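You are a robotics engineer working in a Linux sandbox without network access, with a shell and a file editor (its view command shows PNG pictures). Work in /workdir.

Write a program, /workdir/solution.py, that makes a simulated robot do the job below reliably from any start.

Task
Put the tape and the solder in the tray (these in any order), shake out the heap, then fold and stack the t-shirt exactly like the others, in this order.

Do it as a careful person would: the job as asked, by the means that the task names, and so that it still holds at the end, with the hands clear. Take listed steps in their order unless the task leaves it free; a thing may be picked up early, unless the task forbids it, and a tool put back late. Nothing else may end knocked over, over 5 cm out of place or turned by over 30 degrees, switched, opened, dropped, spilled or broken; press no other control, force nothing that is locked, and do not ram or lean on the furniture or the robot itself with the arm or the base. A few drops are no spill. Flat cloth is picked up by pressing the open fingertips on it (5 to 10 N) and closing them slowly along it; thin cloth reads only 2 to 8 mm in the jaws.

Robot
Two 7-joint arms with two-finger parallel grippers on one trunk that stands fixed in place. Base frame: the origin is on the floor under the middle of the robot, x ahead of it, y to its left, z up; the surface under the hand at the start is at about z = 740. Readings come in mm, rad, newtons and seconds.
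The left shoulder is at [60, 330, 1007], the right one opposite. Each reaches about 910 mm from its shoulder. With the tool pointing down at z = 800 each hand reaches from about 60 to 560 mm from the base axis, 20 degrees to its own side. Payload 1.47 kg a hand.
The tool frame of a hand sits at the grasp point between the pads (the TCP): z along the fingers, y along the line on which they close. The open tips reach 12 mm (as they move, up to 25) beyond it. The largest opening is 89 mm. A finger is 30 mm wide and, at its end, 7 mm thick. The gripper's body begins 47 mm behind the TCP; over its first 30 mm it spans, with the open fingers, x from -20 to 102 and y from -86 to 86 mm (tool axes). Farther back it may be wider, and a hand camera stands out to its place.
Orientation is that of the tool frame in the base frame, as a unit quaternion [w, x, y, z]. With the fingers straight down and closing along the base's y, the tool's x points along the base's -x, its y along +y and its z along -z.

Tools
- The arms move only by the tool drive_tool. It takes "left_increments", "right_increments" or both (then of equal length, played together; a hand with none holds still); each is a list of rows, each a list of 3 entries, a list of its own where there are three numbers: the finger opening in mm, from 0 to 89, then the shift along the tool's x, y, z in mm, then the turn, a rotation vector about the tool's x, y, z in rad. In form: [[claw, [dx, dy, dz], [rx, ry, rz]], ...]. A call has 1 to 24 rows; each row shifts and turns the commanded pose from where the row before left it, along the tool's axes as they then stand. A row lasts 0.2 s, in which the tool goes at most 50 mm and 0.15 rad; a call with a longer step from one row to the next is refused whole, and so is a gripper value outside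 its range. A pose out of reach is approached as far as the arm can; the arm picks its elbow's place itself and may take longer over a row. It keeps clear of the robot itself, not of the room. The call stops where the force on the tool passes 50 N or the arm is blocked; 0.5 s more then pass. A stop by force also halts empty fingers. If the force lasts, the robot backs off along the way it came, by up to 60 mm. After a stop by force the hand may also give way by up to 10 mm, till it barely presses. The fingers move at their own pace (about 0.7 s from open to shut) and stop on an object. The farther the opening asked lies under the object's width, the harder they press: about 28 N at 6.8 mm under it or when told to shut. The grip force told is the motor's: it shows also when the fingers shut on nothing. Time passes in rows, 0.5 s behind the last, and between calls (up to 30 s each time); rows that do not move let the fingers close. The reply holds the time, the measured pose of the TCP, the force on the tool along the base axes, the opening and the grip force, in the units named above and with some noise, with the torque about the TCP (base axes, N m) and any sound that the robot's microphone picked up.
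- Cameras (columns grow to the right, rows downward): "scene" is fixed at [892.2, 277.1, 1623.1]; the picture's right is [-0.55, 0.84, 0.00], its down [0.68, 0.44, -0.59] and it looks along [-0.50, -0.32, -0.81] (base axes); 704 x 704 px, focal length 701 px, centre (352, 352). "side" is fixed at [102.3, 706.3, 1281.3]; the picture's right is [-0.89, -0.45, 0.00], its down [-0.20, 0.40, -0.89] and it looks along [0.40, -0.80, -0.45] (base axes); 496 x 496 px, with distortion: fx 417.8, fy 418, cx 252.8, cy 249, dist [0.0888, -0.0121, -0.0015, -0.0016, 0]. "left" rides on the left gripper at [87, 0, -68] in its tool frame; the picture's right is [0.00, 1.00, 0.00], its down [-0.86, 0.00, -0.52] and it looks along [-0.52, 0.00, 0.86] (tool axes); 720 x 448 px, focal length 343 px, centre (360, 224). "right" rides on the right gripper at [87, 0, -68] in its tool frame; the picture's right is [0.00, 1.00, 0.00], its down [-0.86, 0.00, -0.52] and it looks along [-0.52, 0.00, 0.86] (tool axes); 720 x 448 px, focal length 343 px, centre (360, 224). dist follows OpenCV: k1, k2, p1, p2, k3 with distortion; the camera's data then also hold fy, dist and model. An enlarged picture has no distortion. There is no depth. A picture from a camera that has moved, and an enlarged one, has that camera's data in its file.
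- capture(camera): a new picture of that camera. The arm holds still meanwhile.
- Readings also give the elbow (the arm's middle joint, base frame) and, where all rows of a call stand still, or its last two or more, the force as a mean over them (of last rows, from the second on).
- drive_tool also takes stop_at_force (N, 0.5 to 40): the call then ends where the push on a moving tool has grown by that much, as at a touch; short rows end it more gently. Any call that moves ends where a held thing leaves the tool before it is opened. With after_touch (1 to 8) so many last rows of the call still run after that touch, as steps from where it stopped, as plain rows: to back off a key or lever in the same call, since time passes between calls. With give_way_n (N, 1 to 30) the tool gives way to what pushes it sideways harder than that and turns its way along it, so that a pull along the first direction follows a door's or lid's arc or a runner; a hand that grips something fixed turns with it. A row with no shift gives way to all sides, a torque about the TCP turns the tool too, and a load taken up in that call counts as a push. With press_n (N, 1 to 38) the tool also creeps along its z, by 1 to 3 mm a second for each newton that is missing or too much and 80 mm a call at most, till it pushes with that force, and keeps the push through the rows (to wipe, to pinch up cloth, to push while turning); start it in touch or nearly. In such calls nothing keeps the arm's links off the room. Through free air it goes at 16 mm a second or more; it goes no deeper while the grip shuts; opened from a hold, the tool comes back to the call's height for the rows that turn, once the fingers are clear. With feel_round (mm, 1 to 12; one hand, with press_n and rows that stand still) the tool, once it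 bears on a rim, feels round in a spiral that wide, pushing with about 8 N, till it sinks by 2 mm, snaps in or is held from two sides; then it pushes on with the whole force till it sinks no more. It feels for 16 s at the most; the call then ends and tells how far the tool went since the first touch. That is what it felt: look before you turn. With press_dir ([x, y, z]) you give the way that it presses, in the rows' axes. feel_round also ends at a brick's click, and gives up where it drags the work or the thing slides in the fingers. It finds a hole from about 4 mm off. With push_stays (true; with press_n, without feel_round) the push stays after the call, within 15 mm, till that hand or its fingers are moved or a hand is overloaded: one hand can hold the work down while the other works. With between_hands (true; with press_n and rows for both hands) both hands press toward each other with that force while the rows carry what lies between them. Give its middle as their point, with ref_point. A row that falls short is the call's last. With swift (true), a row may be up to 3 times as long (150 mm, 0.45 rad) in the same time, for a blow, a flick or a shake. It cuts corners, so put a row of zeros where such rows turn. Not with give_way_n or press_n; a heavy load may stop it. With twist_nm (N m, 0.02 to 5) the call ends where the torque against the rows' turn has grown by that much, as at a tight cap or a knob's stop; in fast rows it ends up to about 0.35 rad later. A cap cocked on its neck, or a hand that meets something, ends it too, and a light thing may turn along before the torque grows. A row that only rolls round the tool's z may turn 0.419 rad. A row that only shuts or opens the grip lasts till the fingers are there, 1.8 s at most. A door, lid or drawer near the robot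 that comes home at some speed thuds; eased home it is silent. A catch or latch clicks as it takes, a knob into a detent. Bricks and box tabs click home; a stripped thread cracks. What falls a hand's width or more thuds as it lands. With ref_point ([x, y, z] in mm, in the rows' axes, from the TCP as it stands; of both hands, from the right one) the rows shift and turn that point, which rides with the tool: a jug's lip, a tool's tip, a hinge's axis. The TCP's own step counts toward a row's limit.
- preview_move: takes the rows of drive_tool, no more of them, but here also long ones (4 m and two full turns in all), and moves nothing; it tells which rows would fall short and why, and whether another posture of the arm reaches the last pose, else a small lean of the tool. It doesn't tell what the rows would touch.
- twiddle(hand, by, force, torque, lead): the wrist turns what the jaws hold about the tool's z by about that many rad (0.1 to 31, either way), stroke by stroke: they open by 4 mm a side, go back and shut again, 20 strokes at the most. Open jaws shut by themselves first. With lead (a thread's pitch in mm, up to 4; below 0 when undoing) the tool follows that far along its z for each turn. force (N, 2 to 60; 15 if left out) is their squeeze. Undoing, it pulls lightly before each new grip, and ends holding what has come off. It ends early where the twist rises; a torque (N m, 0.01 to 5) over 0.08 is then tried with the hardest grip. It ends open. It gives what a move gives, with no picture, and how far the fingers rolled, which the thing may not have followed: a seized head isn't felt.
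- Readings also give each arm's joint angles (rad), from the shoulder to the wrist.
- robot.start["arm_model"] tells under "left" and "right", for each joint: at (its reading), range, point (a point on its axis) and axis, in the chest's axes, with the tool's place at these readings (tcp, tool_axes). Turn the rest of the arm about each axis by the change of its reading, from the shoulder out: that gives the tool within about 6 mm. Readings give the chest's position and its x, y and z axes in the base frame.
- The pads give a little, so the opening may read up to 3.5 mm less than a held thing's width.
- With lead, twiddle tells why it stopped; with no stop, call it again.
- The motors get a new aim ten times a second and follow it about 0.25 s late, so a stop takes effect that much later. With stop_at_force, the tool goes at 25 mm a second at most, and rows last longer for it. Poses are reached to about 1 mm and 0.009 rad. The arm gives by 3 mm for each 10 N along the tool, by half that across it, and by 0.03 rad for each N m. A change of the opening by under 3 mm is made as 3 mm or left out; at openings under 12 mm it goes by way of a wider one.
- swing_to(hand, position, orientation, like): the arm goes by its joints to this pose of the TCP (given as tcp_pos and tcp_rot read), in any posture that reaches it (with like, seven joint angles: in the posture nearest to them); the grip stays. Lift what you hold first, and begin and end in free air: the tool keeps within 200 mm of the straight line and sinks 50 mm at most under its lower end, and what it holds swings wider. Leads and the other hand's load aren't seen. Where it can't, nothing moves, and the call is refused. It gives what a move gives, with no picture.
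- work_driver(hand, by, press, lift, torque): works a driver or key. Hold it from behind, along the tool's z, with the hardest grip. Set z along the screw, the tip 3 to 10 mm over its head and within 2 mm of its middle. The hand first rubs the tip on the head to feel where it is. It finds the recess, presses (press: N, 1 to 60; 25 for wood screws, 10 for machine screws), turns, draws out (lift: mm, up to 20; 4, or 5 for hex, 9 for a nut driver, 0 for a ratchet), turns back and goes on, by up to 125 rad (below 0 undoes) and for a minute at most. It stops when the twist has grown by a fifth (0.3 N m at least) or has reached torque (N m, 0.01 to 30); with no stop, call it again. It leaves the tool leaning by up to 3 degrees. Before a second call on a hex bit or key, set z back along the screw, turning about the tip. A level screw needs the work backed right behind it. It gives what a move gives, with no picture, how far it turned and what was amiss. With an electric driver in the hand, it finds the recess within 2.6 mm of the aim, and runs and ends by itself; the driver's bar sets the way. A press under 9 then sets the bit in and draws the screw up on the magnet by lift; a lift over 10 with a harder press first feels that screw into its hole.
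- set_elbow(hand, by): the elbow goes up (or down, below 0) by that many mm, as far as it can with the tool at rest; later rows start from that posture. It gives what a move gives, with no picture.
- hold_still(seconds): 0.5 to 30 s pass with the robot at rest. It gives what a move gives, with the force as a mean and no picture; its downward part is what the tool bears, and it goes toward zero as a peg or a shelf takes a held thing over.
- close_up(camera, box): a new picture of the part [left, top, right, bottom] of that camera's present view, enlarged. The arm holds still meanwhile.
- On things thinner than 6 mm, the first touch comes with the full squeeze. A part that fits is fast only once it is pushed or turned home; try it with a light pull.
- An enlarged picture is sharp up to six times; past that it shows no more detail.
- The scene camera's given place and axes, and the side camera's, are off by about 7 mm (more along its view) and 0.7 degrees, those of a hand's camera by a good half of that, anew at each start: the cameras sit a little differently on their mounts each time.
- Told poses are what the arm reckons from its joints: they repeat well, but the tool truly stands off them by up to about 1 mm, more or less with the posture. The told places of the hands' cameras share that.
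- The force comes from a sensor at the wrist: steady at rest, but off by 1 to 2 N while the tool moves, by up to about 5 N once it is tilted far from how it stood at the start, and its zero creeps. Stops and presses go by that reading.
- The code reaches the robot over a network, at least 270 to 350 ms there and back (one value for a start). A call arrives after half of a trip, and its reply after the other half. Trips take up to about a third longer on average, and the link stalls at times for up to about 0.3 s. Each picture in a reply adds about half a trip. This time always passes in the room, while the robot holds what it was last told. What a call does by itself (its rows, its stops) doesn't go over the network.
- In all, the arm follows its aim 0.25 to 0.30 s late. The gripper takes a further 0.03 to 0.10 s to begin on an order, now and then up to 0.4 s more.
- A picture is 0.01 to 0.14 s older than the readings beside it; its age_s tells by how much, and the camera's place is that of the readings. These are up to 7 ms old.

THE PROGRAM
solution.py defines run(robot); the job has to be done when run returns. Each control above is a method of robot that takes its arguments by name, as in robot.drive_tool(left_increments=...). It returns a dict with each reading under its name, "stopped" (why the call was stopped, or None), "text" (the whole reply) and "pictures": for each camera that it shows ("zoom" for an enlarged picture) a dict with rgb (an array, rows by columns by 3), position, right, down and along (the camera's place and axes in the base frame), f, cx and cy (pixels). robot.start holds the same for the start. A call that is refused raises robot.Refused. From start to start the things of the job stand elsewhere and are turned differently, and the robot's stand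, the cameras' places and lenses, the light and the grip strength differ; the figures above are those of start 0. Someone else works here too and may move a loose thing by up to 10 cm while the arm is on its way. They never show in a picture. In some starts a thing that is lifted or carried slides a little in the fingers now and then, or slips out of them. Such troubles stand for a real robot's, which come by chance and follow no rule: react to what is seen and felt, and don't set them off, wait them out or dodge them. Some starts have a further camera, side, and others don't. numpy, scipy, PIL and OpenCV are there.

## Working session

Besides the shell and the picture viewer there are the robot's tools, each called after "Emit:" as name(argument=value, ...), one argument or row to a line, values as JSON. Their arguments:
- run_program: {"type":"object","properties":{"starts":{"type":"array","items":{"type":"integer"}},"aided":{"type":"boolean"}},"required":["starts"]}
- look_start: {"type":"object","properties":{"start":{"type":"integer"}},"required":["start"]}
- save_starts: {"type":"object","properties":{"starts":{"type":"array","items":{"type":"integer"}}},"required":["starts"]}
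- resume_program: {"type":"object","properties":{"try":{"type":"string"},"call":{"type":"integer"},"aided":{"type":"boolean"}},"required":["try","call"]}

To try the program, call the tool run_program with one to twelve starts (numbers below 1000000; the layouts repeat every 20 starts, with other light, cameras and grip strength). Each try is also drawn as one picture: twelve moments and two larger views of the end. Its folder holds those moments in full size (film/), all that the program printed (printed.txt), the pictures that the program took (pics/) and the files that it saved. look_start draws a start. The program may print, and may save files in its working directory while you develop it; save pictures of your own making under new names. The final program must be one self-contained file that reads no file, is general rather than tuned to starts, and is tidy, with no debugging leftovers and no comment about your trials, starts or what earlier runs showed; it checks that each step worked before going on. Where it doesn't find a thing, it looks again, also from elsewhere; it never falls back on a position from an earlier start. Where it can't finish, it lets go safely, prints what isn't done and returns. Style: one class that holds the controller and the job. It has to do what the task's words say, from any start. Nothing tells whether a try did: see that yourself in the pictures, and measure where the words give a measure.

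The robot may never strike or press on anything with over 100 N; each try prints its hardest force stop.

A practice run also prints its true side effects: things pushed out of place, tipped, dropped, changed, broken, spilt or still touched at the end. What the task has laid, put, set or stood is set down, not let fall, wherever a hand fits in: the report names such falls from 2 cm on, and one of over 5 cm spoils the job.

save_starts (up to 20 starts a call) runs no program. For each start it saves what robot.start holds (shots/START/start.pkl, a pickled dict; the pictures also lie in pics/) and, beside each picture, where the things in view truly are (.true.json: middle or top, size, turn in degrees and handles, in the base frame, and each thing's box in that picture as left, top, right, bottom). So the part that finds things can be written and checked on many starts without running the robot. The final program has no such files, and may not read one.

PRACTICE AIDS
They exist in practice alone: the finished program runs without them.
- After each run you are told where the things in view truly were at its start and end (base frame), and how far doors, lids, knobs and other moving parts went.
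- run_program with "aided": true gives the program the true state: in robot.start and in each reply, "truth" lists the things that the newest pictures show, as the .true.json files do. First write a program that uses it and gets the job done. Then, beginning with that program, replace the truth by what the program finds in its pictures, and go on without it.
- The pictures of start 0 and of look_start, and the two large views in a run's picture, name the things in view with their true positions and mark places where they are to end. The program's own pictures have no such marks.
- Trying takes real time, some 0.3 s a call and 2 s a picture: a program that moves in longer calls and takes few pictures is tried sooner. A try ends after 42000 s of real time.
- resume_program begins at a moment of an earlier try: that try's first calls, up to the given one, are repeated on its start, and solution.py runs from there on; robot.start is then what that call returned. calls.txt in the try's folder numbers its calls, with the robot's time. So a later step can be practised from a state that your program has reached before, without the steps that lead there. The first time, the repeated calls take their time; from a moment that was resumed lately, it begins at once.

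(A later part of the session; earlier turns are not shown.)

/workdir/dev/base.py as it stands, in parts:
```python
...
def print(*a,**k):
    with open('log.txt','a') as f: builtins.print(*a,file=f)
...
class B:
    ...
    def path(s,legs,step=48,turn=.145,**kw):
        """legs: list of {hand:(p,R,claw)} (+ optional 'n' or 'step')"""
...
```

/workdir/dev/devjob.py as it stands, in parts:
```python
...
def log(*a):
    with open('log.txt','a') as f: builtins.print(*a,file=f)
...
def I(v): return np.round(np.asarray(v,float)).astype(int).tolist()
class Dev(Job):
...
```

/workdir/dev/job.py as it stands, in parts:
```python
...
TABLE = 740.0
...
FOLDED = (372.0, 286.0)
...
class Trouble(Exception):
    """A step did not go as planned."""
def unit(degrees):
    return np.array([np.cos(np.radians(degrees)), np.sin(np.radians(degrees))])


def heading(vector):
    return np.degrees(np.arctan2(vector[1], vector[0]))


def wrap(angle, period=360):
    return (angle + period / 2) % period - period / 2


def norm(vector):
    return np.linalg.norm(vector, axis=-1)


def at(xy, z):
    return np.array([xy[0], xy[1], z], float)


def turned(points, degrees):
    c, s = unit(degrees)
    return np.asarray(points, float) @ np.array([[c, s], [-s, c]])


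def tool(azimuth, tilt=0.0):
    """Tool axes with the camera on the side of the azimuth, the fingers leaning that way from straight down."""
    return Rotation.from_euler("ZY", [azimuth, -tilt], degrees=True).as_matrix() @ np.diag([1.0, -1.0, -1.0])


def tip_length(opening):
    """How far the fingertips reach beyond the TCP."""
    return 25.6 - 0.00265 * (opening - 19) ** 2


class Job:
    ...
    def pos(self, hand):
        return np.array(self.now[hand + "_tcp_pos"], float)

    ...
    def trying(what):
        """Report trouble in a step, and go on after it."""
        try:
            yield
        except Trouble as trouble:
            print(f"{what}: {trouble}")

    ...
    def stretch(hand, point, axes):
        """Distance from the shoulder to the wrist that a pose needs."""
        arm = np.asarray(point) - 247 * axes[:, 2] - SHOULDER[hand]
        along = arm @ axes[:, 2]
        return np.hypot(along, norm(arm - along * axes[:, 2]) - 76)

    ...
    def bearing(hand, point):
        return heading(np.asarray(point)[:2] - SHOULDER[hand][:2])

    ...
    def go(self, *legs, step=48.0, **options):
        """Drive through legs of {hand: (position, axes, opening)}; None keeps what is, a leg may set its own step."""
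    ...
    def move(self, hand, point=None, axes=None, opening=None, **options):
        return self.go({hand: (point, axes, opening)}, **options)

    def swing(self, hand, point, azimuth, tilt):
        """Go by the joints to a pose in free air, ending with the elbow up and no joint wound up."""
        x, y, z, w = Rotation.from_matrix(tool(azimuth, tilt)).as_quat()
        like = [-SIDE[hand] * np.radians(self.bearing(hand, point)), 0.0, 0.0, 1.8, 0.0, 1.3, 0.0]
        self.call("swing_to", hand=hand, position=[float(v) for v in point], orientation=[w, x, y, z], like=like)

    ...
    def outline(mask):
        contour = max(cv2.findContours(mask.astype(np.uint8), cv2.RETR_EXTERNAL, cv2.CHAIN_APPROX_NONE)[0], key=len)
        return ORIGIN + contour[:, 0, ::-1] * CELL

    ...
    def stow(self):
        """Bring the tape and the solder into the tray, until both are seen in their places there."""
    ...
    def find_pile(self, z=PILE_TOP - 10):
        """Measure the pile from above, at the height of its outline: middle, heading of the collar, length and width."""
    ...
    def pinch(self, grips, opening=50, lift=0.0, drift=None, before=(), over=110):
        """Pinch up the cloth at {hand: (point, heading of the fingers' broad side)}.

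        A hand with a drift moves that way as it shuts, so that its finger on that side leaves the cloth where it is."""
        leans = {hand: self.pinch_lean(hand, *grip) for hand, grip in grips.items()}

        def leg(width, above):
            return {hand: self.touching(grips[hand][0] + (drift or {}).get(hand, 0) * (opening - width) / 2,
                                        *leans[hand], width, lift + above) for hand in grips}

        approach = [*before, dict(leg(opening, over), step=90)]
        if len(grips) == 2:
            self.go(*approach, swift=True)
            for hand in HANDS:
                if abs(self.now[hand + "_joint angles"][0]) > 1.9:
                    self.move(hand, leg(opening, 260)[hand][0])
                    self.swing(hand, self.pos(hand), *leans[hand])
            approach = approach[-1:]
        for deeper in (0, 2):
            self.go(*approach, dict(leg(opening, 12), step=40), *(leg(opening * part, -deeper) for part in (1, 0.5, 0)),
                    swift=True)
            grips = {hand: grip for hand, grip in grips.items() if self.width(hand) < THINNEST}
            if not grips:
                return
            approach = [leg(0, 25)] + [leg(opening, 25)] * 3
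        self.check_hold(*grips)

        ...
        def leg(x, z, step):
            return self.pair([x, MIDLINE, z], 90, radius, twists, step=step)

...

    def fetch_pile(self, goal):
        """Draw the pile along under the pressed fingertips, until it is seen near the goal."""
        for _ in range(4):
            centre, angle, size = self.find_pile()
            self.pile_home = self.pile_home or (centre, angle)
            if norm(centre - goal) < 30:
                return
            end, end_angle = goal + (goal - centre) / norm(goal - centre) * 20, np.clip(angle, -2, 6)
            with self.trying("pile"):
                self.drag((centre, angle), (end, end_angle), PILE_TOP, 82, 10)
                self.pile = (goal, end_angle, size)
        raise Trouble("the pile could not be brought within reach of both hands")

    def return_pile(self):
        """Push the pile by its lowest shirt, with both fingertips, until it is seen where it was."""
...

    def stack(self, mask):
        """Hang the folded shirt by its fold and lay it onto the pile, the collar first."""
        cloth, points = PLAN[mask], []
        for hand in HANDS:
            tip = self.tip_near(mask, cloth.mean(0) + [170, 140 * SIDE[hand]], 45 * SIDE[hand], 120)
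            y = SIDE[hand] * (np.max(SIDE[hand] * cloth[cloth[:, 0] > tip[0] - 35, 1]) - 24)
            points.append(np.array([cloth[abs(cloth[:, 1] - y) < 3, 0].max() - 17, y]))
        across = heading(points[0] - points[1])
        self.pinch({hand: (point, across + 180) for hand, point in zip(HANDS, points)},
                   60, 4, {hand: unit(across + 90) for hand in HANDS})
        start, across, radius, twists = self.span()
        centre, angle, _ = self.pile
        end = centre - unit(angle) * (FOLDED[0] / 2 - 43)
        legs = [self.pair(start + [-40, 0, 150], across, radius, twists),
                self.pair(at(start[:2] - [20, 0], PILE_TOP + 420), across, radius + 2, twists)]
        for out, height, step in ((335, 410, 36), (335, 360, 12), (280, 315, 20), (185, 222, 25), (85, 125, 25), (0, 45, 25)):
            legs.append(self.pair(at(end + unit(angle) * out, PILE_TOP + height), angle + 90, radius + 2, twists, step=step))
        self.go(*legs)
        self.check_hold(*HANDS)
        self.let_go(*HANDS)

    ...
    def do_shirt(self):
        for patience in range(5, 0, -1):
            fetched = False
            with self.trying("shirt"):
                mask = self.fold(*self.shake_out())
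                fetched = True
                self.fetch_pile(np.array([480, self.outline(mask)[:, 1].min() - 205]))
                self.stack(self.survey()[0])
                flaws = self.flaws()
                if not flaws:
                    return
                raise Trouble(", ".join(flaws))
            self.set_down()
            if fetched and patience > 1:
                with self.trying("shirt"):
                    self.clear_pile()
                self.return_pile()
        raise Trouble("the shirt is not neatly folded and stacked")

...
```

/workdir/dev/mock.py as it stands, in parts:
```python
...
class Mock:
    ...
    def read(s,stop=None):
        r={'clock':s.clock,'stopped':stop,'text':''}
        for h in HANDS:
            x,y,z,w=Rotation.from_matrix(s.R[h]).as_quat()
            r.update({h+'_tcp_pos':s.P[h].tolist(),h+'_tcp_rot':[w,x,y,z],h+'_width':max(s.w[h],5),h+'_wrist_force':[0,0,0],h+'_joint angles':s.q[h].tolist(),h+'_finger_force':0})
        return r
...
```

View /workdir/runs/039_start19/grip.png

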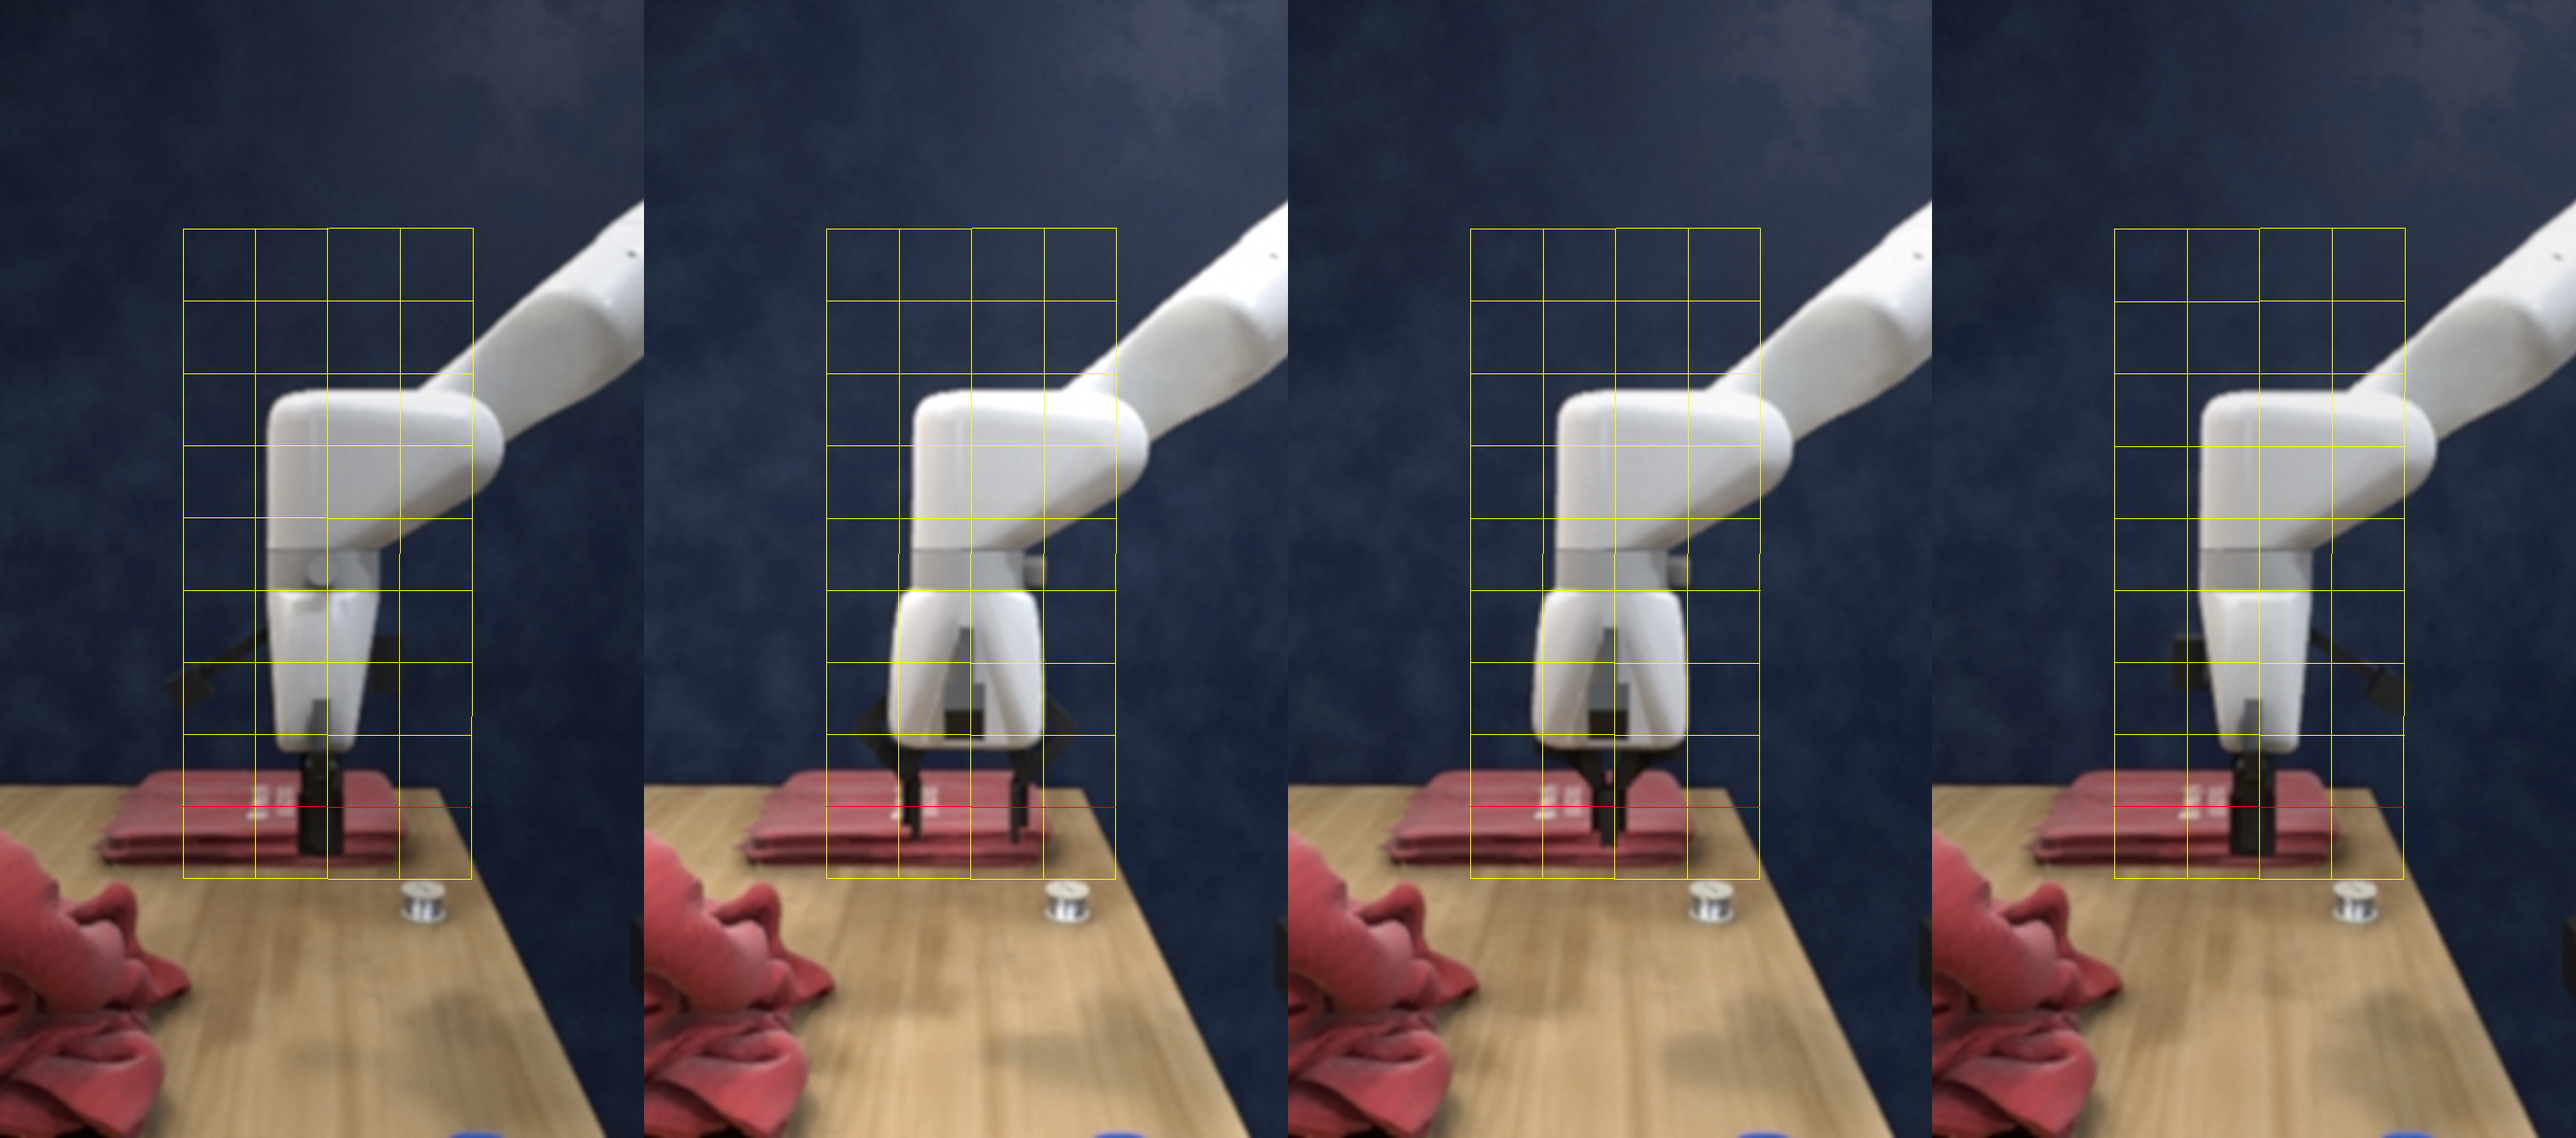

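```bash
cd /workdir; grep -n -B12 -A6 -m1 '## shaking' runs/037_start18/log.txt | cut -c1-330; echo; grep -n -B8 -A4 -m1 '## shaking' runs/037_start6/log.txt | cut -c1-420; grep -l folded runs/*/pics/*.true.json shots/*/pics/*.true.json 2>/dev/null | head -3
```

```text
101-86 shake_out/lay_out 23 r1324(+120) c191.6  l[400,322,776] w4.4 F[0,-2,1] q[0.6,-0.0,-0.6,2.7,-0.0,0.4,0.0] | r[403,-361,776] w4.4 F[0,2,0] q[1.5,0.2,-1.5,2.7,0.5,0.5,-0.4] 
102-87 lay_out/let_go 4 r1353(+29) c194.0  l[401,322,880] w39.6 F[0,0,0] q[0.5,-0.3,-0.5,2.6,-0.2,0.8,0.2] | r[403,-361,881] w39.6 F[0,0,0] q[2.0,0.6,-2.1,2.6,0.6,1.0,-0.6] 
103-88 survey/survey 5 r1355(+2) c196.8  l[440,150,1290] w0.0 F[0,0,0] q[0.6,-0.5,-0.0,1.9,-0.3,1.2,0.4] | r[440,-210,1286] w0.0 F[-1,0,1] q[2.2,0.9,-2.6,1.9,0.7,1.4,-0.3] 
104-89 survey/swing 0 r1359(+4) c200.6  r[440,-210,1289] w0.0 F[0,0,1] q[0.5,-0.6,-0.0,1.9,-0.3,1.2,0.5] 
105-90 survey/survey 0 r1360(+1) c201.9  l[440,150,1290] w0.0 F[0,0,0] q[0.6,-0.5,-0.0,1.9,-0.3,1.2,0.4] | r[440,-210,1289] w0.0 F[0,-1,1] q[0.5,-0.6,-0.0,1.9,-0.3,1.2,0.5] 
106-91 capture {'camera': 'left'} +1
107-     {'top_z': 781.0, 'own_corners': [[873, 260, 742], [876, -212, 749], [385, -355, 758], [379, 322, 741]], 'lies_open': 0.75, 'neck': [388, -18, 742]}
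108-92 capture {'camera': 'right'} +1
109-   mask 4 area 262952 letters 0.0
110-   pinch {'left': ([860, 236], -1, [-2, 30]), 'right': ([856, -198], -1, [-1, 30])} (44,)
111-93 pinch/pinch 7 r1363(+2) c205.5  l[841,238,877] w44.4 F[0,0,0] q[0.3,0.9,-0.2,1.2,0.2,0.6,0.0] | r[838,-199,878] w43.6 F[0,1,0] q[0.3,0.9,-0.1,1.2,-0.0,0.6,0.2] 
112-94 pinch/pinch 7 r1379(+15) c207.8 stopped in row 7 (left hand): the force on the tool passed its limit at 58 N (th l[860,234,771] w0.0 F[0,0,2] q[0.2,1.2,-0.2,1.0,0.2,0.4,0.0] | r[855,-197,772] w3.6 F[-1,0,1] q[0.2,1.2,-0.1,1.0,-0.0,0.5,0.2] ['stops so far: 1, the hardest at 58 N']
113:## shaking out: stopped in row 7 (left hand): the force on the tool passed its limit at 58 N (the readings are from after the stop); the commanded pose is now the measured one
114-95 shake_out/set_down 1 r1403(+24) c209.4  l[860,234,801] w40.0 F[1,0,0] q[0.2,1.1,-0.2,1.0,0.2,0.5,0.0] ['stops so far: 1, the hardest at 58 N']
115-96 shake_out/set_down 1 r1419(+16) c210.6  r[855,-196,802] w39.6 F[0,0,1] q[0.3,1.1,-0.1,1.0,-0.0,0.5,0.2] ['stops so far: 1, the hardest at 58 N']
116-97 survey/survey 8 r1422(+3) c213.8  l[439,149,1289] w0.0 F[1,0,0] q[0.7,-0.5,-0.1,1.9,-0.3,1.2,0.5] | r[443,-210,1289] w0.0 F[-1,0,1] q[0.5,-0.6,-0.0,1.9,-0.3,1.2,0.5] ['stops so far: 1, the hardest at 58 N']
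117-98 survey/survey 0 r1423(+1) c215.2  l[439,149,1289] w0.0 F[1,0,0] q[0.7,-0.5,-0.1,1.9,-0.3,1.2,0.5] | r[443,-210,1289] w0.0 F[0,0,1] q[0.5,-0.6,-0.0,1.9,-0.3,1.2,0.5] ['stops so far: 1, the hardest at 58 N']
118-99 capture {'camera': 'left'} +1
119-100 capture {'camera': 'right'} +1

115-97 capture {'camera': 'left'} +1
116-     {'top_z': 774.0, 'own_corners': [[772, 255, 763], [504, -30, 746], [764, -489, 765], [406, 46, 741]], 'lies_open': 0.61, 'neck': [492, -310, 742]}
117-98 capture {'camera': 'right'} +1
118-   mask 5 area 213080 letters 0.0
119-   fit [732, -119, 127, 231, 77] 0.955
120-   pinch {'left': ([423, 66], 33, [34, 0]), 'right': ([781, -477], 33, [34, 10])} (44,)
121-99 pinch/pinch 7 r1389(+4) c221.8  l[423,68,872] w43.6 F[0,0,0] q[0.4,0.1,0.2,2.3,-0.0,0.8,1.2] | r[779,-478,875] w44.4 F[0,0,-1] q[2.6,-1.2,-2.3,0.7,-0.7,1.3,-0.6] 
122-100 pinch/pinch 4 r1391(+2) c224.6  r[772,-482,956] w44.4 F[0,0,0] q[2.7,-1.2,-2.3,0.4,-0.7,1.6,-0.7] ['right hand out of reach, approached as far as the arm can: row 3 (row 3: the arm is stretched; short by 33.0 mm and 0.0 rad)']
123:## shaking out: the right hand fell short
124-101 shake_out/set_down 1 r1392(+1) c226.2  l[423,68,903] w39.6 F[0,0,-1] q[0.4,0.0,0.2,2.2,-0.0,0.9,1.2] 
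125-102 shake_out/set_down 1 r1393(+1) c227.6  r[771,-482,966] w40.4 F[0,0,0] q[2.7,-1.1,-2.4,0.4,-0.6,1.5,-0.7] ['right hand out of reach, approached as far as the arm can: row 1 (row 1: the arm is stretched; short by 19.0 mm and 0.0 rad)']
126-103 survey/survey 6 r1396(+3) c231.4  l[442,150,1288] w0.0 F[0,0,0] q[0.5,-0.5,0.0,1.9,-0.2,1.2,0.4] | r[442,-212,1292] w0.0 F[0,0,0] q[0.9,-0.6,-0.3,1.9,-0.6,1.3,0.7] 
127-104 survey/survey 0 r1397(+1) c232.8  l[442,150,1288] w0.0 F[0,0,0] q[0.5,-0.5,0.0,1.9,-0.2,1.2,0.4] | r[442,-212,1292] w0.0 F[0,0,0] q[0.9,-0.6,-0.3,1.9,-0.6,1.3,0.7] 
```

```bash
cd /workdir; f=$(grep -l folded runs/037_start1/pics/*.json runs/037_start5/pics/*.json shots/*/pics/*.json 2>/dev/null | head -1); echo $f; python3 - <<'E'
import json,glob
for f in sorted(glob.glob('runs/037_start1/pics/*.json')+glob.glob('shots/*/pics/*.json')):
    t=open(f).read()
    if 'folded' in t:
        d=json.loads(t); d=d if isinstance(d,list) else d.get('things') or d.get('truth') or d
        print(f,[x for x in d if 'folded' in str(x)]); break
E
ls runs/037_start1 runs/037_start1/pics | head -60 | tr '\n' ' '
```

```text
runs/037_start1: calls.txt film film.png log.txt pics printed.txt see01.png see02.png see03.png see04.png see05.png see06.png see07.png see08.png see09.png see10.png see11.png see12.png see13.png see14.png see15.png see16.png see17.png see18.png see19.png see20.png see21.png see22.png see23.png see24.png see25.png see26.png see27.png see28.png solution.py state.pkl  runs/037_start1/pics: 000_left.json 000_left.png 000_right.json 000_right.png 000_scene.json 000_scene.png 000_side.json 000_side.png 004_right.json 004_right.png 006_right.json 006_right.png 007_right.json 007_right.png 010_right.json 010_right.png 018_right.json 018_right.png 020_right.json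 020_right.png 022_right.json 
```

```bash
cd /workdir; python3 - <<'E'
s=open('dev/job.py').read()
a=s.index('    def fetch_pile(self, goal):'); b=s.index('    def stack(self, mask):')
s=s[:a]+'''    def push_pile(self, goal, goal_angle):
        """Push the pile by its side, with both fingertips, until it is seen at the goal."""
        for attempt in range(7):
            centre, angle, size = self.find_pile()
            way = goal - centre
            if norm(way) < 18 + attempt:
                return
            slant = wrap(heading(way) - angle, 90)
            inward = heading(way) - slant
            depth = FOLDED[int(abs(wrap(inward - angle, 180)) > 45)] / 2
            end = goal - way / norm(way) * (80 if norm(way) > 150 else 0)
            turn = np.clip(goal_angle - angle, -norm(way) / 18, norm(way) / 18)
            # Beside the wall the hand leans over the pile; elsewhere its tips reach in under the top shirt.
            facing, tilt, touch, clear = (0, -18, 22, 5 + 2 * attempt) if abs(inward - 90) < 45 else (180, -10, 18, 40)

            def behind(middle, turn, gap, lift):
                point = middle - turned([depth + touch + gap, depth * np.tan(np.radians(slant))], inward + turn)
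                return {"right": (at(point, TABLE + 23 + lift), tool(inward + turn + facing, tilt), 76)}

            with self.trying("pile"):
                self.go(behind(centre, 0, -120, 240), behind(centre, 0, clear - 7, 100), behind(centre, 0, clear - 7, 55))
                if not self.go(behind(centre, 0, clear - 7, 25), step=8, stop_at_force=4):
                    raise Trouble("the fingers met something")
                self.go(behind(centre, 0, clear - 7, 0), behind(centre, 0, 0, 0), behind(end, turn, 0, 0),
                        behind(end, turn, 30, 0), dict(behind(end, turn, 30, 130), step=48), step=22)
                self.pile = (end, angle + turn, size)
        raise Trouble("the pile could not be brought to its place")

'''+s[b:]
s=s.replace('''                self.fetch_pile(np.array([480, self.outline(mask)[:, 1].min() - 205]))
''','''                self.push_pile(np.array([475, self.outline(mask)[:, 1].min() - 195]), 8)
''')
s=s.replace('self.return_pile()','self.push_pile(*self.pile_home)')
s=s.replace('''            self.find_pile()
            self.tray_home''','''            self.pile_home = self.find_pile()[:2]
            self.tray_home''')
s=s.replace('''                    self.move(hand, leg(opening, 260)[hand][0])
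''','''                    self.move(hand, self.pos(hand) + at(unit(self.bearing(hand, self.pos(hand))) * -60, 150))
''')
open('dev/job.py','w').write(s)
E
python3 - <<'E'
import sys; sys.path.insert(0,'/workdir/dev')
from job import *
print(tip_length(76))
for c,a in (((570,-730),15),((570,-730),0),((570,-730),-8),((500,-660),0)):
    p=np.array(c)-turned([143+20,143*np.tan(np.radians(14-a))],90+a)
    print(p.round(),Job.stretch('right',at(p,763),tool(90+a,-18)))
E
```

```text
16.99015
[ 610. -888.] 645.2702401982547
[ 606. -893.] 657.2393597954512
[ 605. -899.] 668.5163640934926
[ 536. -823.] 558.4720808991409
```

```bash
cd /workdir; python3 - <<'E'
s=open('dev/job.py').read()
a=s.index('            # Beside the wall the hand leans'); b=s.index('                self.pile = (end, angle + turn, size)')
s=s[:a]+'''            # On the wall's side the hand leans over the pile; elsewhere its tips reach in under the top shirt.
            if abs(inward - 90) < 45:
                lean, low, clear = tool(0, -18) @ Rotation.from_euler("x", -6, degrees=True).as_matrix(), 28, 2 * attempt - 3
            else:
                lean, low, clear = tool(180, -10), 23, 35

            def behind(middle, turn, gap, lift):
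                point = middle - turned([depth + 19 + gap, depth * np.tan(np.radians(slant))], inward + turn)
                axes = Rotation.from_euler("z", inward + turn, degrees=True).as_matrix() @ lean
                return {"right": (at(point, TABLE + low + lift), axes, 76)}

            with self.trying("pile"):
                self.go(behind(centre, 0, -120, 240), behind(centre, 0, clear, 100), behind(centre, 0, clear, 55))
                if not self.go(behind(centre, 0, clear, 25), step=8, stop_at_force=4):
                    raise Trouble("the fingers met something")
                self.go(behind(centre, 0, clear, 0), behind(centre, 0, 0, 0), behind(end, turn, 0, 0),
                        behind(end, turn, 20, 0), dict(behind(end, turn, 20, 130), step=48), step=22)
'''+s[b:]
open('dev/job.py','w').write(s)
E
python3 - <<'E'
import sys; sys.path.insert(0,'/workdir/dev')
from job import *
lean=tool(0,-18)@Rotation.from_euler("x",-6,degrees=True).as_matrix()
for c,a in (((570,-730),15),((570,-730),0),((570,-730),-8),((500,-660),0)):
    p=np.array(c)-turned([143+16,143*np.tan(np.radians(14-a))],90+a); R=Rotation.from_euler('z',90+a,degrees=True).as_matrix()@lean
    print(p.round(),Job.stretch('right',at(p,768),R),R[:,2])
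E
cat > solution.py <<'E'
import sys; sys.path.insert(0,'/workdir/dev')
from devjob import *
def run(robot):
    j=Dev(robot); j.swing("left", [480, 300, 1080], 0, 25); j.swing("right", [450, -200, 1100], 20, 25); j.stow()
    home=j.find_pile()[:2]; log([t for t in j.truth if 'folded' in t['name']])
    # the heap is in the way of the full stroke, so the goal keeps the heading of the real one but stops short
    goal=home[0]+(np.array([475,-375])-home[0])*(-520-home[0][1])/(-375-home[0][1])
    for k in range(2):
        j.push_pile(goal,home[1]+(8-home[1])*.55); print('out',I(j.pile[0]-goal),round(j.pile[1]-(home[1]+(8-home[1])*.55),1),I(j.pile[2]))
        j.push_pile(*home); print('home',I(j.pile[0]-home[0]),round(j.pile[1]-home[1],1),I(j.pile[2]))
E
```

```text
[ 609. -884.] 629.9843967790051 [ 0.18050809 -0.26979839 -0.94584653]
[ 606. -889.] 637.3950190862678 [ 0.10452846 -0.30732417 -0.94584653]
[ 605. -895.] 646.7565244398348 [ 0.06073994 -0.31888086 -0.94584653]
[ 536. -819.] 538.5582416753919 [ 0.10452846 -0.30732417 -0.94584653]
```

Emit:
run_program(
  starts=[19,10,5,1,9,0,2,7,12,13,16,17],
  aided=true,
)

```text
start 19: the program ran to its end; ended at 181 s after 86 calls; force stops 0; side effects: none; picture: runs/040_start19/film.png
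truly, at the start (base frame, mm): tape middle [365.0, -100.0, 749.0], turned -71.0 degrees; tray top [437.0, 100.0, 744.0], turned -79.0 degrees; solder middle [356.0, -467.0, 752.0], turned 112.0 degrees; red t-shirt middle [651.0, -219.0, 793.0], its own corners (two of the hem, then the upper outer ends) [[556.0, -192.0, 742.0], [605.0, -210.0, 741.0], [553.0, -300.0, 753.0], [573.0, -267.0, 744.0]], the middle of its top edge [675.0, -217.0, 833.0], 12% lying open; tray middle [437.0, 100.0, 753.0], turned -79.0 degrees
truly, at the end (base frame, mm): tape middle [433.0, 126.0, 753.0], turned -70.0 degrees; tray top [437.0, 100.0, 744.0], turned -79.0 degrees; solder middle [458.0, 75.0, 756.0], turned 112.0 degrees; red t-shirt middle [651.0, -219.0, 793.0], its own corners (two of the hem, then the upper outer ends) [[556.0, -192.0, 742.0], [605.0, -210.0, 741.0], [553.0, -300.0, 753.0], [573.0, -267.0, 744.0]], the middle of its top edge [675.0, -217.0, 833.0], 12% lying open; tray middle [437.0, 100.0, 753.0], turned -79.0 degrees; folded red t-shirt middle [534.0, -718.0, 769.0], turned -89.0 degrees
out [-5, -15] 2.9 [355, 285]
home [-3, 6] -0.1 [353, 279]
out [4, -15] 0.5 [354, 283]
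home [-4, 7] -0.6 [356, 280]

start 10: the program ran to its end; ended at 208 s after 98 calls; force stops 0; side effects: none; picture: runs/040_start10/film.png
truly, at the start (base frame, mm): tape middle [380.0, -84.0, 749.0], turned -94.0 degrees; tray top [399.0, 81.0, 744.0], turned -108.0 degrees; solder middle [353.0, -474.0, 752.0], turned 111.0 degrees; red t-shirt middle [646.0, -219.0, 779.0], its own corners (two of the hem, then the upper outer ends) [[518.0, -214.0, 742.0], [658.0, -184.0, 741.0], [543.0, -326.0, 742.0], [561.0, -151.0, 741.0]], the middle of its top edge [781.0, -251.0, 744.0], 13% lying open; tray middle [399.0, 81.0, 753.0], turned -108.0 degrees
truly, at the end (base frame, mm): tape middle [414.0, 103.0, 753.0], turned -92.0 degrees; tray top [402.0, 79.0, 744.0], turned -107.0 degrees; solder middle [409.0, 45.0, 756.0], turned 117.0 degrees; red t-shirt middle [646.0, -219.0, 779.0], its own corners (two of the hem, then the upper outer ends) [[518.0, -214.0, 742.0], [658.0, -184.0, 741.0], [543.0, -326.0, 742.0], [561.0, -151.0, 741.0]], the middle of its top edge [781.0, -251.0, 744.0], 13% lying open; tray middle [402.0, 79.0, 753.0], turned -107.0 degrees; folded red t-shirt middle [507.0, -701.0, 769.0], turned -90.0 degrees
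solder: the grip is empty
out [4, -17] 0.6 [357, 286]
home [0, 3] 0.0 [358, 282]
out [6, -18] -0.5 [358, 284]
home [-3, 3] -0.8 [358, 280]

start 5: the program ran to its end; ended at 181 s after 90 calls; force stops 0; side effects: none; picture: runs/040_start5/film.png
truly, at the start (base frame, mm): tape middle [345.0, -86.0, 749.0], turned -66.0 degrees; tray top [458.0, 103.0, 744.0], turned -74.0 degrees; solder middle [369.0, -415.0, 752.0], turned 102.0 degrees; red t-shirt middle [651.0, -219.0, 793.0], its own corners (two of the hem, then the upper outer ends) [[556.0, -192.0, 742.0], [605.0, -210.0, 741.0], [553.0, -300.0, 753.0], [573.0, -267.0, 744.0]], the middle of its top edge [675.0, -217.0, 833.0], 12% lying open; tray middle [458.0, 103.0, 753.0], turned -74.0 degrees
truly, at the end (base frame, mm): tape middle [457.0, 131.0, 753.0], turned -61.0 degrees; tray top [460.0, 103.0, 744.0], turned -73.0 degrees; solder middle [486.0, 78.0, 756.0], turned 53.0 degrees; red t-shirt middle [651.0, -219.0, 793.0], its own corners (two of the hem, then the upper outer ends) [[556.0, -192.0, 742.0], [605.0, -210.0, 741.0], [553.0, -300.0, 753.0], [573.0, -267.0, 744.0]], the middle of its top edge [675.0, -217.0, 833.0], 12% lying open; tray middle [460.0, 103.0, 753.0], turned -73.0 degrees; folded red t-shirt middle [561.0, -668.0, 769.0], turned -95.0 degrees
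solder: stopped in row 12 (right hand): the held thing left the tool; the commanded pose is now the measured one
out [2, -9] 1.2 [357, 285]
home [-11, 7] 0.2 [358, 281]
out [3, -13] 0.5 [357, 281]
home [-9, 7] 0.1 [357, 281]

start 1: the program ran to its end; ended at 184 s after 84 calls; force stops 0; side effects: none; picture: runs/040_start1/film.png
truly, at the start (base frame, mm): tape middle [370.0, -86.0, 749.0], turned -104.0 degrees; tray top [475.0, 119.0, 744.0], turned -115.0 degrees; solder middle [386.0, -460.0, 752.0], turned 97.0 degrees; red t-shirt middle [641.0, -240.0, 793.0], its own corners (two of the hem, then the upper outer ends) [[736.0, -268.0, 742.0], [687.0, -249.0, 741.0], [739.0, -159.0, 753.0], [719.0, -193.0, 744.0]], the middle of its top edge [617.0, -242.0, 833.0], 12% lying open; tray middle [475.0, 119.0, 753.0], turned -115.0 degrees
truly, at the end (base frame, mm): tape middle [487.0, 145.0, 753.0], turned -104.0 degrees; tray top [475.0, 119.0, 744.0], turned -115.0 degrees; solder middle [474.0, 84.0, 756.0], turned 98.0 degrees; red t-shirt middle [641.0, -240.0, 793.0], its own corners (two of the hem, then the upper outer ends) [[736.0, -268.0, 742.0], [687.0, -249.0, 741.0], [739.0, -159.0, 753.0], [719.0, -193.0, 744.0]], the middle of its top edge [617.0, -242.0, 833.0], 12% lying open; tray middle [475.0, 119.0, 753.0], turned -115.0 degrees; folded red t-shirt middle [542.0, -674.0, 769.0], turned -88.0 degrees
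out [-3, -9] 3.2 [357, 287]
home [-5, 9] -0.1 [356, 280]
out [0, -11] 1.5 [356, 284]
home [-1, 10] 0.7 [356, 281]

start 9: the program ran to its end; ended at 141 s after 69 calls; force stops 0; side effects: none; picture: runs/040_start9/film.png
truly, at the start (base frame, mm): tape middle [337.0, -50.0, 749.0], turned -81.0 degrees; tray top [459.0, 87.0, 744.0], turned -75.0 degrees; solder middle [388.0, -409.0, 752.0], turned 103.0 degrees; red t-shirt middle [646.0, -219.0, 779.0], its own corners (two of the hem, then the upper outer ends) [[518.0, -214.0, 742.0], [658.0, -184.0, 741.0], [543.0, -326.0, 742.0], [561.0, -151.0, 741.0]], the middle of its top edge [781.0, -251.0, 744.0], 13% lying open; tray middle [459.0, 87.0, 753.0], turned -75.0 degrees
truly, at the end (base frame, mm): tape middle [454.0, 114.0, 753.0], turned -81.0 degrees; tray top [460.0, 87.0, 744.0], turned -75.0 degrees; solder middle [482.0, 63.0, 756.0], turned 102.0 degrees; red t-shirt middle [646.0, -219.0, 779.0], its own corners (two of the hem, then the upper outer ends) [[518.0, -214.0, 742.0], [658.0, -184.0, 741.0], [543.0, -326.0, 742.0], [561.0, -151.0, 741.0]], the middle of its top edge [781.0, -251.0, 744.0], 13% lying open; tray middle [460.0, 87.0, 753.0], turned -75.0 degrees; folded red t-shirt middle [530.0, -664.0, 769.0], turned -90.0 degrees
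out [1, -17] 1.2 [362, 293]
home [0, 6] 0.0 [360, 284]
out [6, -17] -0.1 [362, 288]
home [-6, 3] 0.0 [360, 282]

start 0: the program ran to its end; ended at 190 s after 97 calls; force stops 0; side effects: none; picture: runs/040_start0/film.png
truly, at the start (base frame, mm): tape middle [350.0, -37.0, 749.0], turned -94.0 degrees; tray top [410.0, 95.0, 744.0], turned -107.0 degrees; solder middle [403.0, -437.0, 752.0], turned 97.0 degrees; red t-shirt middle [641.0, -240.0, 793.0], its own corners (two of the hem, then the upper outer ends) [[736.0, -268.0, 742.0], [687.0, -249.0, 741.0], [739.0, -159.0, 753.0], [719.0, -193.0, 744.0]], the middle of its top edge [617.0, -242.0, 833.0], 12% lying open; tray middle [410.0, 95.0, 753.0], turned -107.0 degrees
truly, at the end (base frame, mm): tape middle [421.0, 120.0, 753.0], turned -94.0 degrees; tray top [411.0, 95.0, 744.0], turned -107.0 degrees; solder middle [417.0, 62.0, 756.0], turned 107.0 degrees; red t-shirt middle [641.0, -240.0, 793.0], its own corners (two of the hem, then the upper outer ends) [[736.0, -268.0, 742.0], [687.0, -249.0, 741.0], [739.0, -159.0, 753.0], [719.0, -193.0, 744.0]], the middle of its top edge [617.0, -242.0, 833.0], 12% lying open; tray middle [411.0, 95.0, 753.0], turned -107.0 degrees; folded red t-shirt middle [521.0, -686.0, 769.0], turned -84.0 degrees
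solder: stopped in row 11 (right hand): the held thing left the tool; the commanded pose is now the measured one
out [0, -20] 2.5 [356, 286]
home [5, 1] 1.5 [357, 281]
out [3, -19] 0.8 [356, 284]
home [-1, 4] -0.1 [355, 281]

start 2: the program ran to its end; ended at 141 s after 69 calls; force stops 0; side effects: none; picture: runs/040_start2/film.png
truly, at the start (base frame, mm): tape middle [349.0, -92.0, 749.0], turned -103.0 degrees; tray top [475.0, 88.0, 744.0], turned -73.0 degrees; solder middle [385.0, -419.0, 752.0], turned 61.0 degrees; red t-shirt middle [646.0, -241.0, 779.0], its own corners (two of the hem, then the upper outer ends) [[774.0, -246.0, 742.0], [634.0, -275.0, 741.0], [749.0, -133.0, 742.0], [731.0, -308.0, 741.0]], the middle of its top edge [512.0, -209.0, 744.0], 13% lying open; tray middle [475.0, 88.0, 753.0], turned -73.0 degrees
truly, at the end (base frame, mm): tape middle [472.0, 116.0, 753.0], turned -102.0 degrees; tray top [477.0, 88.0, 744.0], turned -72.0 degrees; solder middle [503.0, 66.0, 756.0], turned 59.0 degrees; red t-shirt middle [646.0, -241.0, 779.0], its own corners (two of the hem, then the upper outer ends) [[774.0, -246.0, 742.0], [634.0, -275.0, 741.0], [749.0, -133.0, 742.0], [731.0, -308.0, 741.0]], the middle of its top edge [512.0, -209.0, 744.0], 13% lying open; tray middle [477.0, 88.0, 753.0], turned -72.0 degrees; folded red t-shirt middle [543.0, -659.0, 769.0], turned -90.0 degrees
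out [2, -16] 1.2 [360, 289]
home [-3, 6] 0.0 [358, 284]
out [7, -15] -0.8 [359, 285]
home [-3, 7] 0.0 [358, 282]

start 7: the program ran to its end; ended at 202 s after 105 calls; force stops 0; side effects: none; picture: runs/040_start7/film.png
truly, at the start (base frame, mm): tape middle [380.0, -46.0, 749.0], turned -57.0 degrees; tray top [406.0, 91.0, 744.0], turned -99.0 degrees; solder middle [405.0, -417.0, 752.0], turned 90.0 degrees; red t-shirt middle [651.0, -219.0, 793.0], its own corners (two of the hem, then the upper outer ends) [[556.0, -192.0, 742.0], [605.0, -211.0, 741.0], [553.0, -301.0, 753.0], [573.0, -267.0, 744.0]], the middle of its top edge [675.0, -218.0, 833.0], 12% lying open; tray middle [406.0, 91.0, 753.0], turned -99.0 degrees
truly, at the end (base frame, mm): tape middle [412.0, 119.0, 753.0], turned -78.0 degrees; tray top [407.0, 92.0, 744.0], turned -98.0 degrees; solder middle [418.0, 60.0, 756.0], turned 62.0 degrees; red t-shirt middle [651.0, -219.0, 793.0], its own corners (two of the hem, then the upper outer ends) [[556.0, -192.0, 742.0], [605.0, -211.0, 741.0], [553.0, -301.0, 753.0], [573.0, -267.0, 744.0]], the middle of its top edge [675.0, -218.0, 833.0], 12% lying open; tray middle [407.0, 92.0, 753.0], turned -98.0 degrees; folded red t-shirt middle [548.0, -684.0, 769.0], turned -85.0 degrees
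tape: stopped in row 5 (right hand): the held thing left the tool; the commanded pose is now the measured one
solder: stopped in row 11 (right hand): the held thing left the tool; the commanded pose is now the measured one
out [5, -15] 0.2 [357, 286]
home [-1, 7] 0.1 [359, 282]
out [6, -15] 0.6 [358, 284]
home [-3, 5] 0.2 [359, 283]

start 12: the program ran to its end; ended at 180 s after 84 calls; force stops 0; side effects: none; picture: runs/040_start12/film.png
truly, at the start (base frame, mm): tape middle [346.0, -86.0, 749.0], turned -107.0 degrees; tray top [454.0, 84.0, 744.0], turned -73.0 degrees; solder middle [373.0, -408.0, 752.0], turned 71.0 degrees; red t-shirt middle [651.0, -219.0, 793.0], its own corners (two of the hem, then the upper outer ends) [[556.0, -192.0, 742.0], [605.0, -211.0, 741.0], [553.0, -301.0, 753.0], [573.0, -267.0, 744.0]], the middle of its top edge [675.0, -218.0, 833.0], 12% lying open; tray middle [454.0, 84.0, 753.0], turned -73.0 degrees
truly, at the end (base frame, mm): tape middle [447.0, 110.0, 753.0], turned -107.0 degrees; tray top [454.0, 84.0, 744.0], turned -73.0 degrees; solder middle [478.0, 61.0, 756.0], turned 72.0 degrees; red t-shirt middle [651.0, -219.0, 793.0], its own corners (two of the hem, then the upper outer ends) [[556.0, -192.0, 742.0], [605.0, -211.0, 741.0], [553.0, -301.0, 753.0], [573.0, -267.0, 744.0]], the middle of its top edge [675.0, -218.0, 833.0], 12% lying open; tray middle [454.0, 84.0, 753.0], turned -73.0 degrees; folded red t-shirt middle [538.0, -705.0, 769.0], turned -88.0 degrees
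out [-3, -13] 3.1 [361, 291]
home [-2, 9] -0.4 [360, 286]
out [1, -11] 0.9 [360, 288]
home [-6, 6] 0.1 [360, 286]

start 13: the program ran to its end; ended at 182 s after 84 calls; force stops 0; side effects: none; picture: runs/040_start13/film.png
truly, at the start (base frame, mm): tape middle [366.0, -41.0, 749.0], turned -96.0 degrees; tray top [431.0, 117.0, 744.0], turned -73.0 degrees; solder middle [403.0, -467.0, 752.0], turned 117.0 degrees; red t-shirt middle [641.0, -240.0, 793.0], its own corners (two of the hem, then the upper outer ends) [[736.0, -268.0, 742.0], [687.0, -249.0, 741.0], [739.0, -159.0, 753.0], [719.0, -193.0, 744.0]], the middle of its top edge [617.0, -242.0, 833.0], 12% lying open; tray middle [431.0, 117.0, 753.0], turned -73.0 degrees
truly, at the end (base frame, mm): tape middle [425.0, 141.0, 753.0], turned -96.0 degrees; tray top [431.0, 117.0, 744.0], turned -73.0 degrees; solder middle [455.0, 91.0, 756.0], turned 118.0 degrees; red t-shirt middle [641.0, -241.0, 792.0], its own corners (two of the hem, then the upper outer ends) [[736.0, -268.0, 742.0], [687.0, -249.0, 741.0], [739.0, -159.0, 753.0], [719.0, -193.0, 744.0]], the middle of its top edge [618.0, -241.0, 834.0], 12% lying open; tray middle [431.0, 117.0, 753.0], turned -73.0 degrees; folded red t-shirt middle [551.0, -680.0, 769.0], turned -97.0 degrees
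out [2, -11] 1.5 [356, 284]
home [-5, 6] 1.5 [356, 280]
out [7, -16] 0.5 [355, 281]
home [-8, 7] 0.5 [356, 279]

start 16: the program ran to its end; ended at 189 s after 93 calls; force stops 0; side effects: none; picture: runs/040_start16/film.png
truly, at the start (base frame, mm): tape middle [385.0, -33.0, 749.0], turned -117.0 degrees; tray top [449.0, 113.0, 744.0], turned -115.0 degrees; solder middle [398.0, -406.0, 752.0], turned 119.0 degrees; red t-shirt middle [646.0, -241.0, 779.0], its own corners (two of the hem, then the upper outer ends) [[774.0, -246.0, 742.0], [634.0, -275.0, 741.0], [749.0, -133.0, 742.0], [731.0, -308.0, 741.0]], the middle of its top edge [512.0, -209.0, 744.0], 13% lying open; tray middle [449.0, 113.0, 753.0], turned -115.0 degrees
truly, at the end (base frame, mm): tape middle [460.0, 140.0, 753.0], turned -117.0 degrees; tray top [449.0, 113.0, 744.0], turned -115.0 degrees; solder middle [449.0, 79.0, 756.0], turned 119.0 degrees; red t-shirt middle [646.0, -241.0, 779.0], its own corners (two of the hem, then the upper outer ends) [[774.0, -246.0, 742.0], [634.0, -275.0, 741.0], [749.0, -133.0, 742.0], [731.0, -308.0, 741.0]], the middle of its top edge [512.0, -209.0, 744.0], 13% lying open; tray middle [449.0, 113.0, 753.0], turned -115.0 degrees; folded red t-shirt middle [504.0, -719.0, 769.0], turned -87.0 degrees
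tape: the grip is empty
out [-1, -15] 2.2 [357, 286]
home [-1, 4] 1.7 [355, 282]
out [1, -16] 1.2 [357, 285]
home [-1, 6] 0.9 [356, 281]

start 17: the program ran to its end; ended at 162 s after 74 calls; force stops 0; side effects: none; picture: runs/040_start17/film.png
truly, at the start (base frame, mm): tape middle [383.0, -36.0, 749.0], turned -67.0 degrees; tray top [458.0, 140.0, 744.0], turned -107.0 degrees; solder middle [354.0, -404.0, 752.0], turned 128.0 degrees; red t-shirt middle [646.0, -241.0, 779.0], its own corners (two of the hem, then the upper outer ends) [[774.0, -246.0, 742.0], [634.0, -275.0, 741.0], [749.0, -133.0, 742.0], [731.0, -308.0, 741.0]], the middle of its top edge [512.0, -209.0, 744.0], 13% lying open; tray middle [458.0, 140.0, 753.0], turned -107.0 degrees
truly, at the end (base frame, mm): tape middle [467.0, 163.0, 753.0], turned -67.0 degrees; tray top [458.0, 140.0, 744.0], turned -107.0 degrees; solder middle [463.0, 104.0, 756.0], turned 129.0 degrees; red t-shirt middle [646.0, -241.0, 779.0], its own corners (two of the hem, then the upper outer ends) [[774.0, -246.0, 742.0], [634.0, -275.0, 741.0], [749.0, -133.0, 742.0], [731.0, -308.0, 741.0]], the middle of its top edge [512.0, -209.0, 744.0], 13% lying open; tray middle [458.0, 140.0, 753.0], turned -107.0 degrees; folded red t-shirt middle [562.0, -668.0, 769.0], turned -77.0 degrees
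out [4, -16] 1.4 [351, 281]
home [-4, 2] 0.1 [353, 279]
out [7, -14] -0.7 [353, 280]
home [-5, 5] -1.3 [351, 279]
```

```bash
cd /workdir; grep -h "'name'" runs/040_start{19,10,5}/log.txt | cut -c1-400; for s in 19 10 5 17 16; do grep -m4 'push_pile [0-9]' runs/040_start$s/log.txt | cut -c1-200; done; grep -l "out of reach" runs/040_*/log.txt
```

```text
[{'name': 'folded red t-shirt', 'centre': [537.0, -726.0, 769.0], 'size': [286.0, 372.0, 20.0], 'yaw': -87.0, 'tilt': 0, 'foot_top_z': [760.0, 779.0]}]
[{'name': 'folded red t-shirt', 'centre': [510.0, -705.0, 769.0], 'size': [286.0, 372.0, 20.0], 'yaw': -88.0, 'tilt': 0, 'foot_top_z': [760.0, 779.0]}]
41 run/push_pile 18 r59(+3) c74.5  r[557,-888,822] w76.0 F[0,0,0] q[1.8,-1.2,-2.1,1.1,-1.3,1.1,-1.9] 
42 run/push_pile 4 r60(+1) c76.5  r[557,-887,794] w76.0 F[0,0,0] q[1.8,-1.3,-2.1,1.1,-1.3,1.1,-1.9] 
43 run/push_pile 13 r64(+3) c80.0  r[547,-779,897] w76.0 F[-1,0,0] q[1.6,-0.9,-1.9,1.6,-1.2,1.1,-1.8] 
46 run/push_pile 19 r69(+3) c87.2  r[532,-774,825] w76.0 F[0,0,0] q[1.6,-1.0,-2.0,1.7,-1.3,1.0,-1.7] 
53 run/push_pile 18 r80(+3) c96.3  r[517,-870,822] w75.9 F[1,0,0] q[1.5,-1.4,-1.6,1.4,-1.7,1.4,-1.8] 
54 run/push_pile 4 r82(+1) c98.4  r[521,-868,792] w75.9 F[0,0,0] q[1.6,-1.5,-1.7,1.4,-1.7,1.3,-1.8] 
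55 run/push_pile 13 r85(+3) c101.9  r[522,-780,898] w75.9 F[0,0,0] q[1.4,-1.3,-1.5,1.6,-1.6,1.5,-1.7] 
58 run/push_pile 18 r91(+3) c109.6  r[518,-778,825] w75.9 F[0,0,0] q[1.4,-1.4,-1.6,1.7,-1.7,1.4,-1.6] 
50 run/push_pile 17 r75(+6) c87.0  r[612,-842,825] w76.0 F[0,0,0] q[2.0,-1.2,-2.2,1.0,-1.2,1.1,-1.7] 
51 run/push_pile 4 r76(+2) c89.1  r[611,-842,792] w76.0 F[0,0,0] q[2.0,-1.2,-2.2,1.0,-1.2,1.1,-1.7] 
52 run/push_pile 12 r80(+3) c92.5  r[607,-778,898] w76.0 F[0,0,0] q[1.9,-1.0,-2.1,1.3,-1.1,1.2,-1.8] 
55 run/push_pile 18 r85(+3) c100.4  r[601,-767,822] w76.0 F[0,0,0] q[1.9,-1.0,-2.2,1.4,-1.2,1.0,-1.6] 
39 run/push_pile 20 r62(+4) c75.7  r[623,-828,825] w76.0 F[0,0,0] q[1.9,-1.2,-2.1,1.1,-1.3,1.1,-2.1] 
40 run/push_pile 4 r63(+2) c77.9  r[623,-827,792] w76.0 F[0,0,0] q[1.9,-1.3,-2.1,1.1,-1.3,1.0,-2.0] 
41 run/push_pile 11 r67(+4) c81.9  r[590,-774,897] w76.0 F[0,0,0] q[1.7,-1.0,-2.0,1.4,-1.2,1.1,-1.9] 
44 run/push_pile 19 r72(+3) c89.2  r[606,-764,824] w76.0 F[0,0,0] q[1.8,-1.1,-2.1,1.4,-1.3,1.0,-1.8] 
48 run/push_pile 18 r69(+4) c79.8  r[514,-893,824] w75.9 F[0,0,0] q[1.6,-1.2,-2.1,1.3,-1.3,1.0,-1.9] 
49 run/push_pile 4 r71(+2) c82.7  r[518,-888,792] w75.9 F[0,0,0] q[1.7,-1.2,-2.1,1.3,-1.3,1.0,-1.9] 
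50 run/push_pile 13 r74(+4) c86.2  r[516,-781,898] w75.9 F[0,-1,0] q[1.5,-0.9,-1.9,1.7,-1.2,1.1,-1.8] 
53 run/push_pile 19 r80(+4) c94.0  r[513,-780,823] w75.9 F[0,0,0] q[1.5,-1.0,-2.0,1.7,-1.3,0.9,-1.7] 
```

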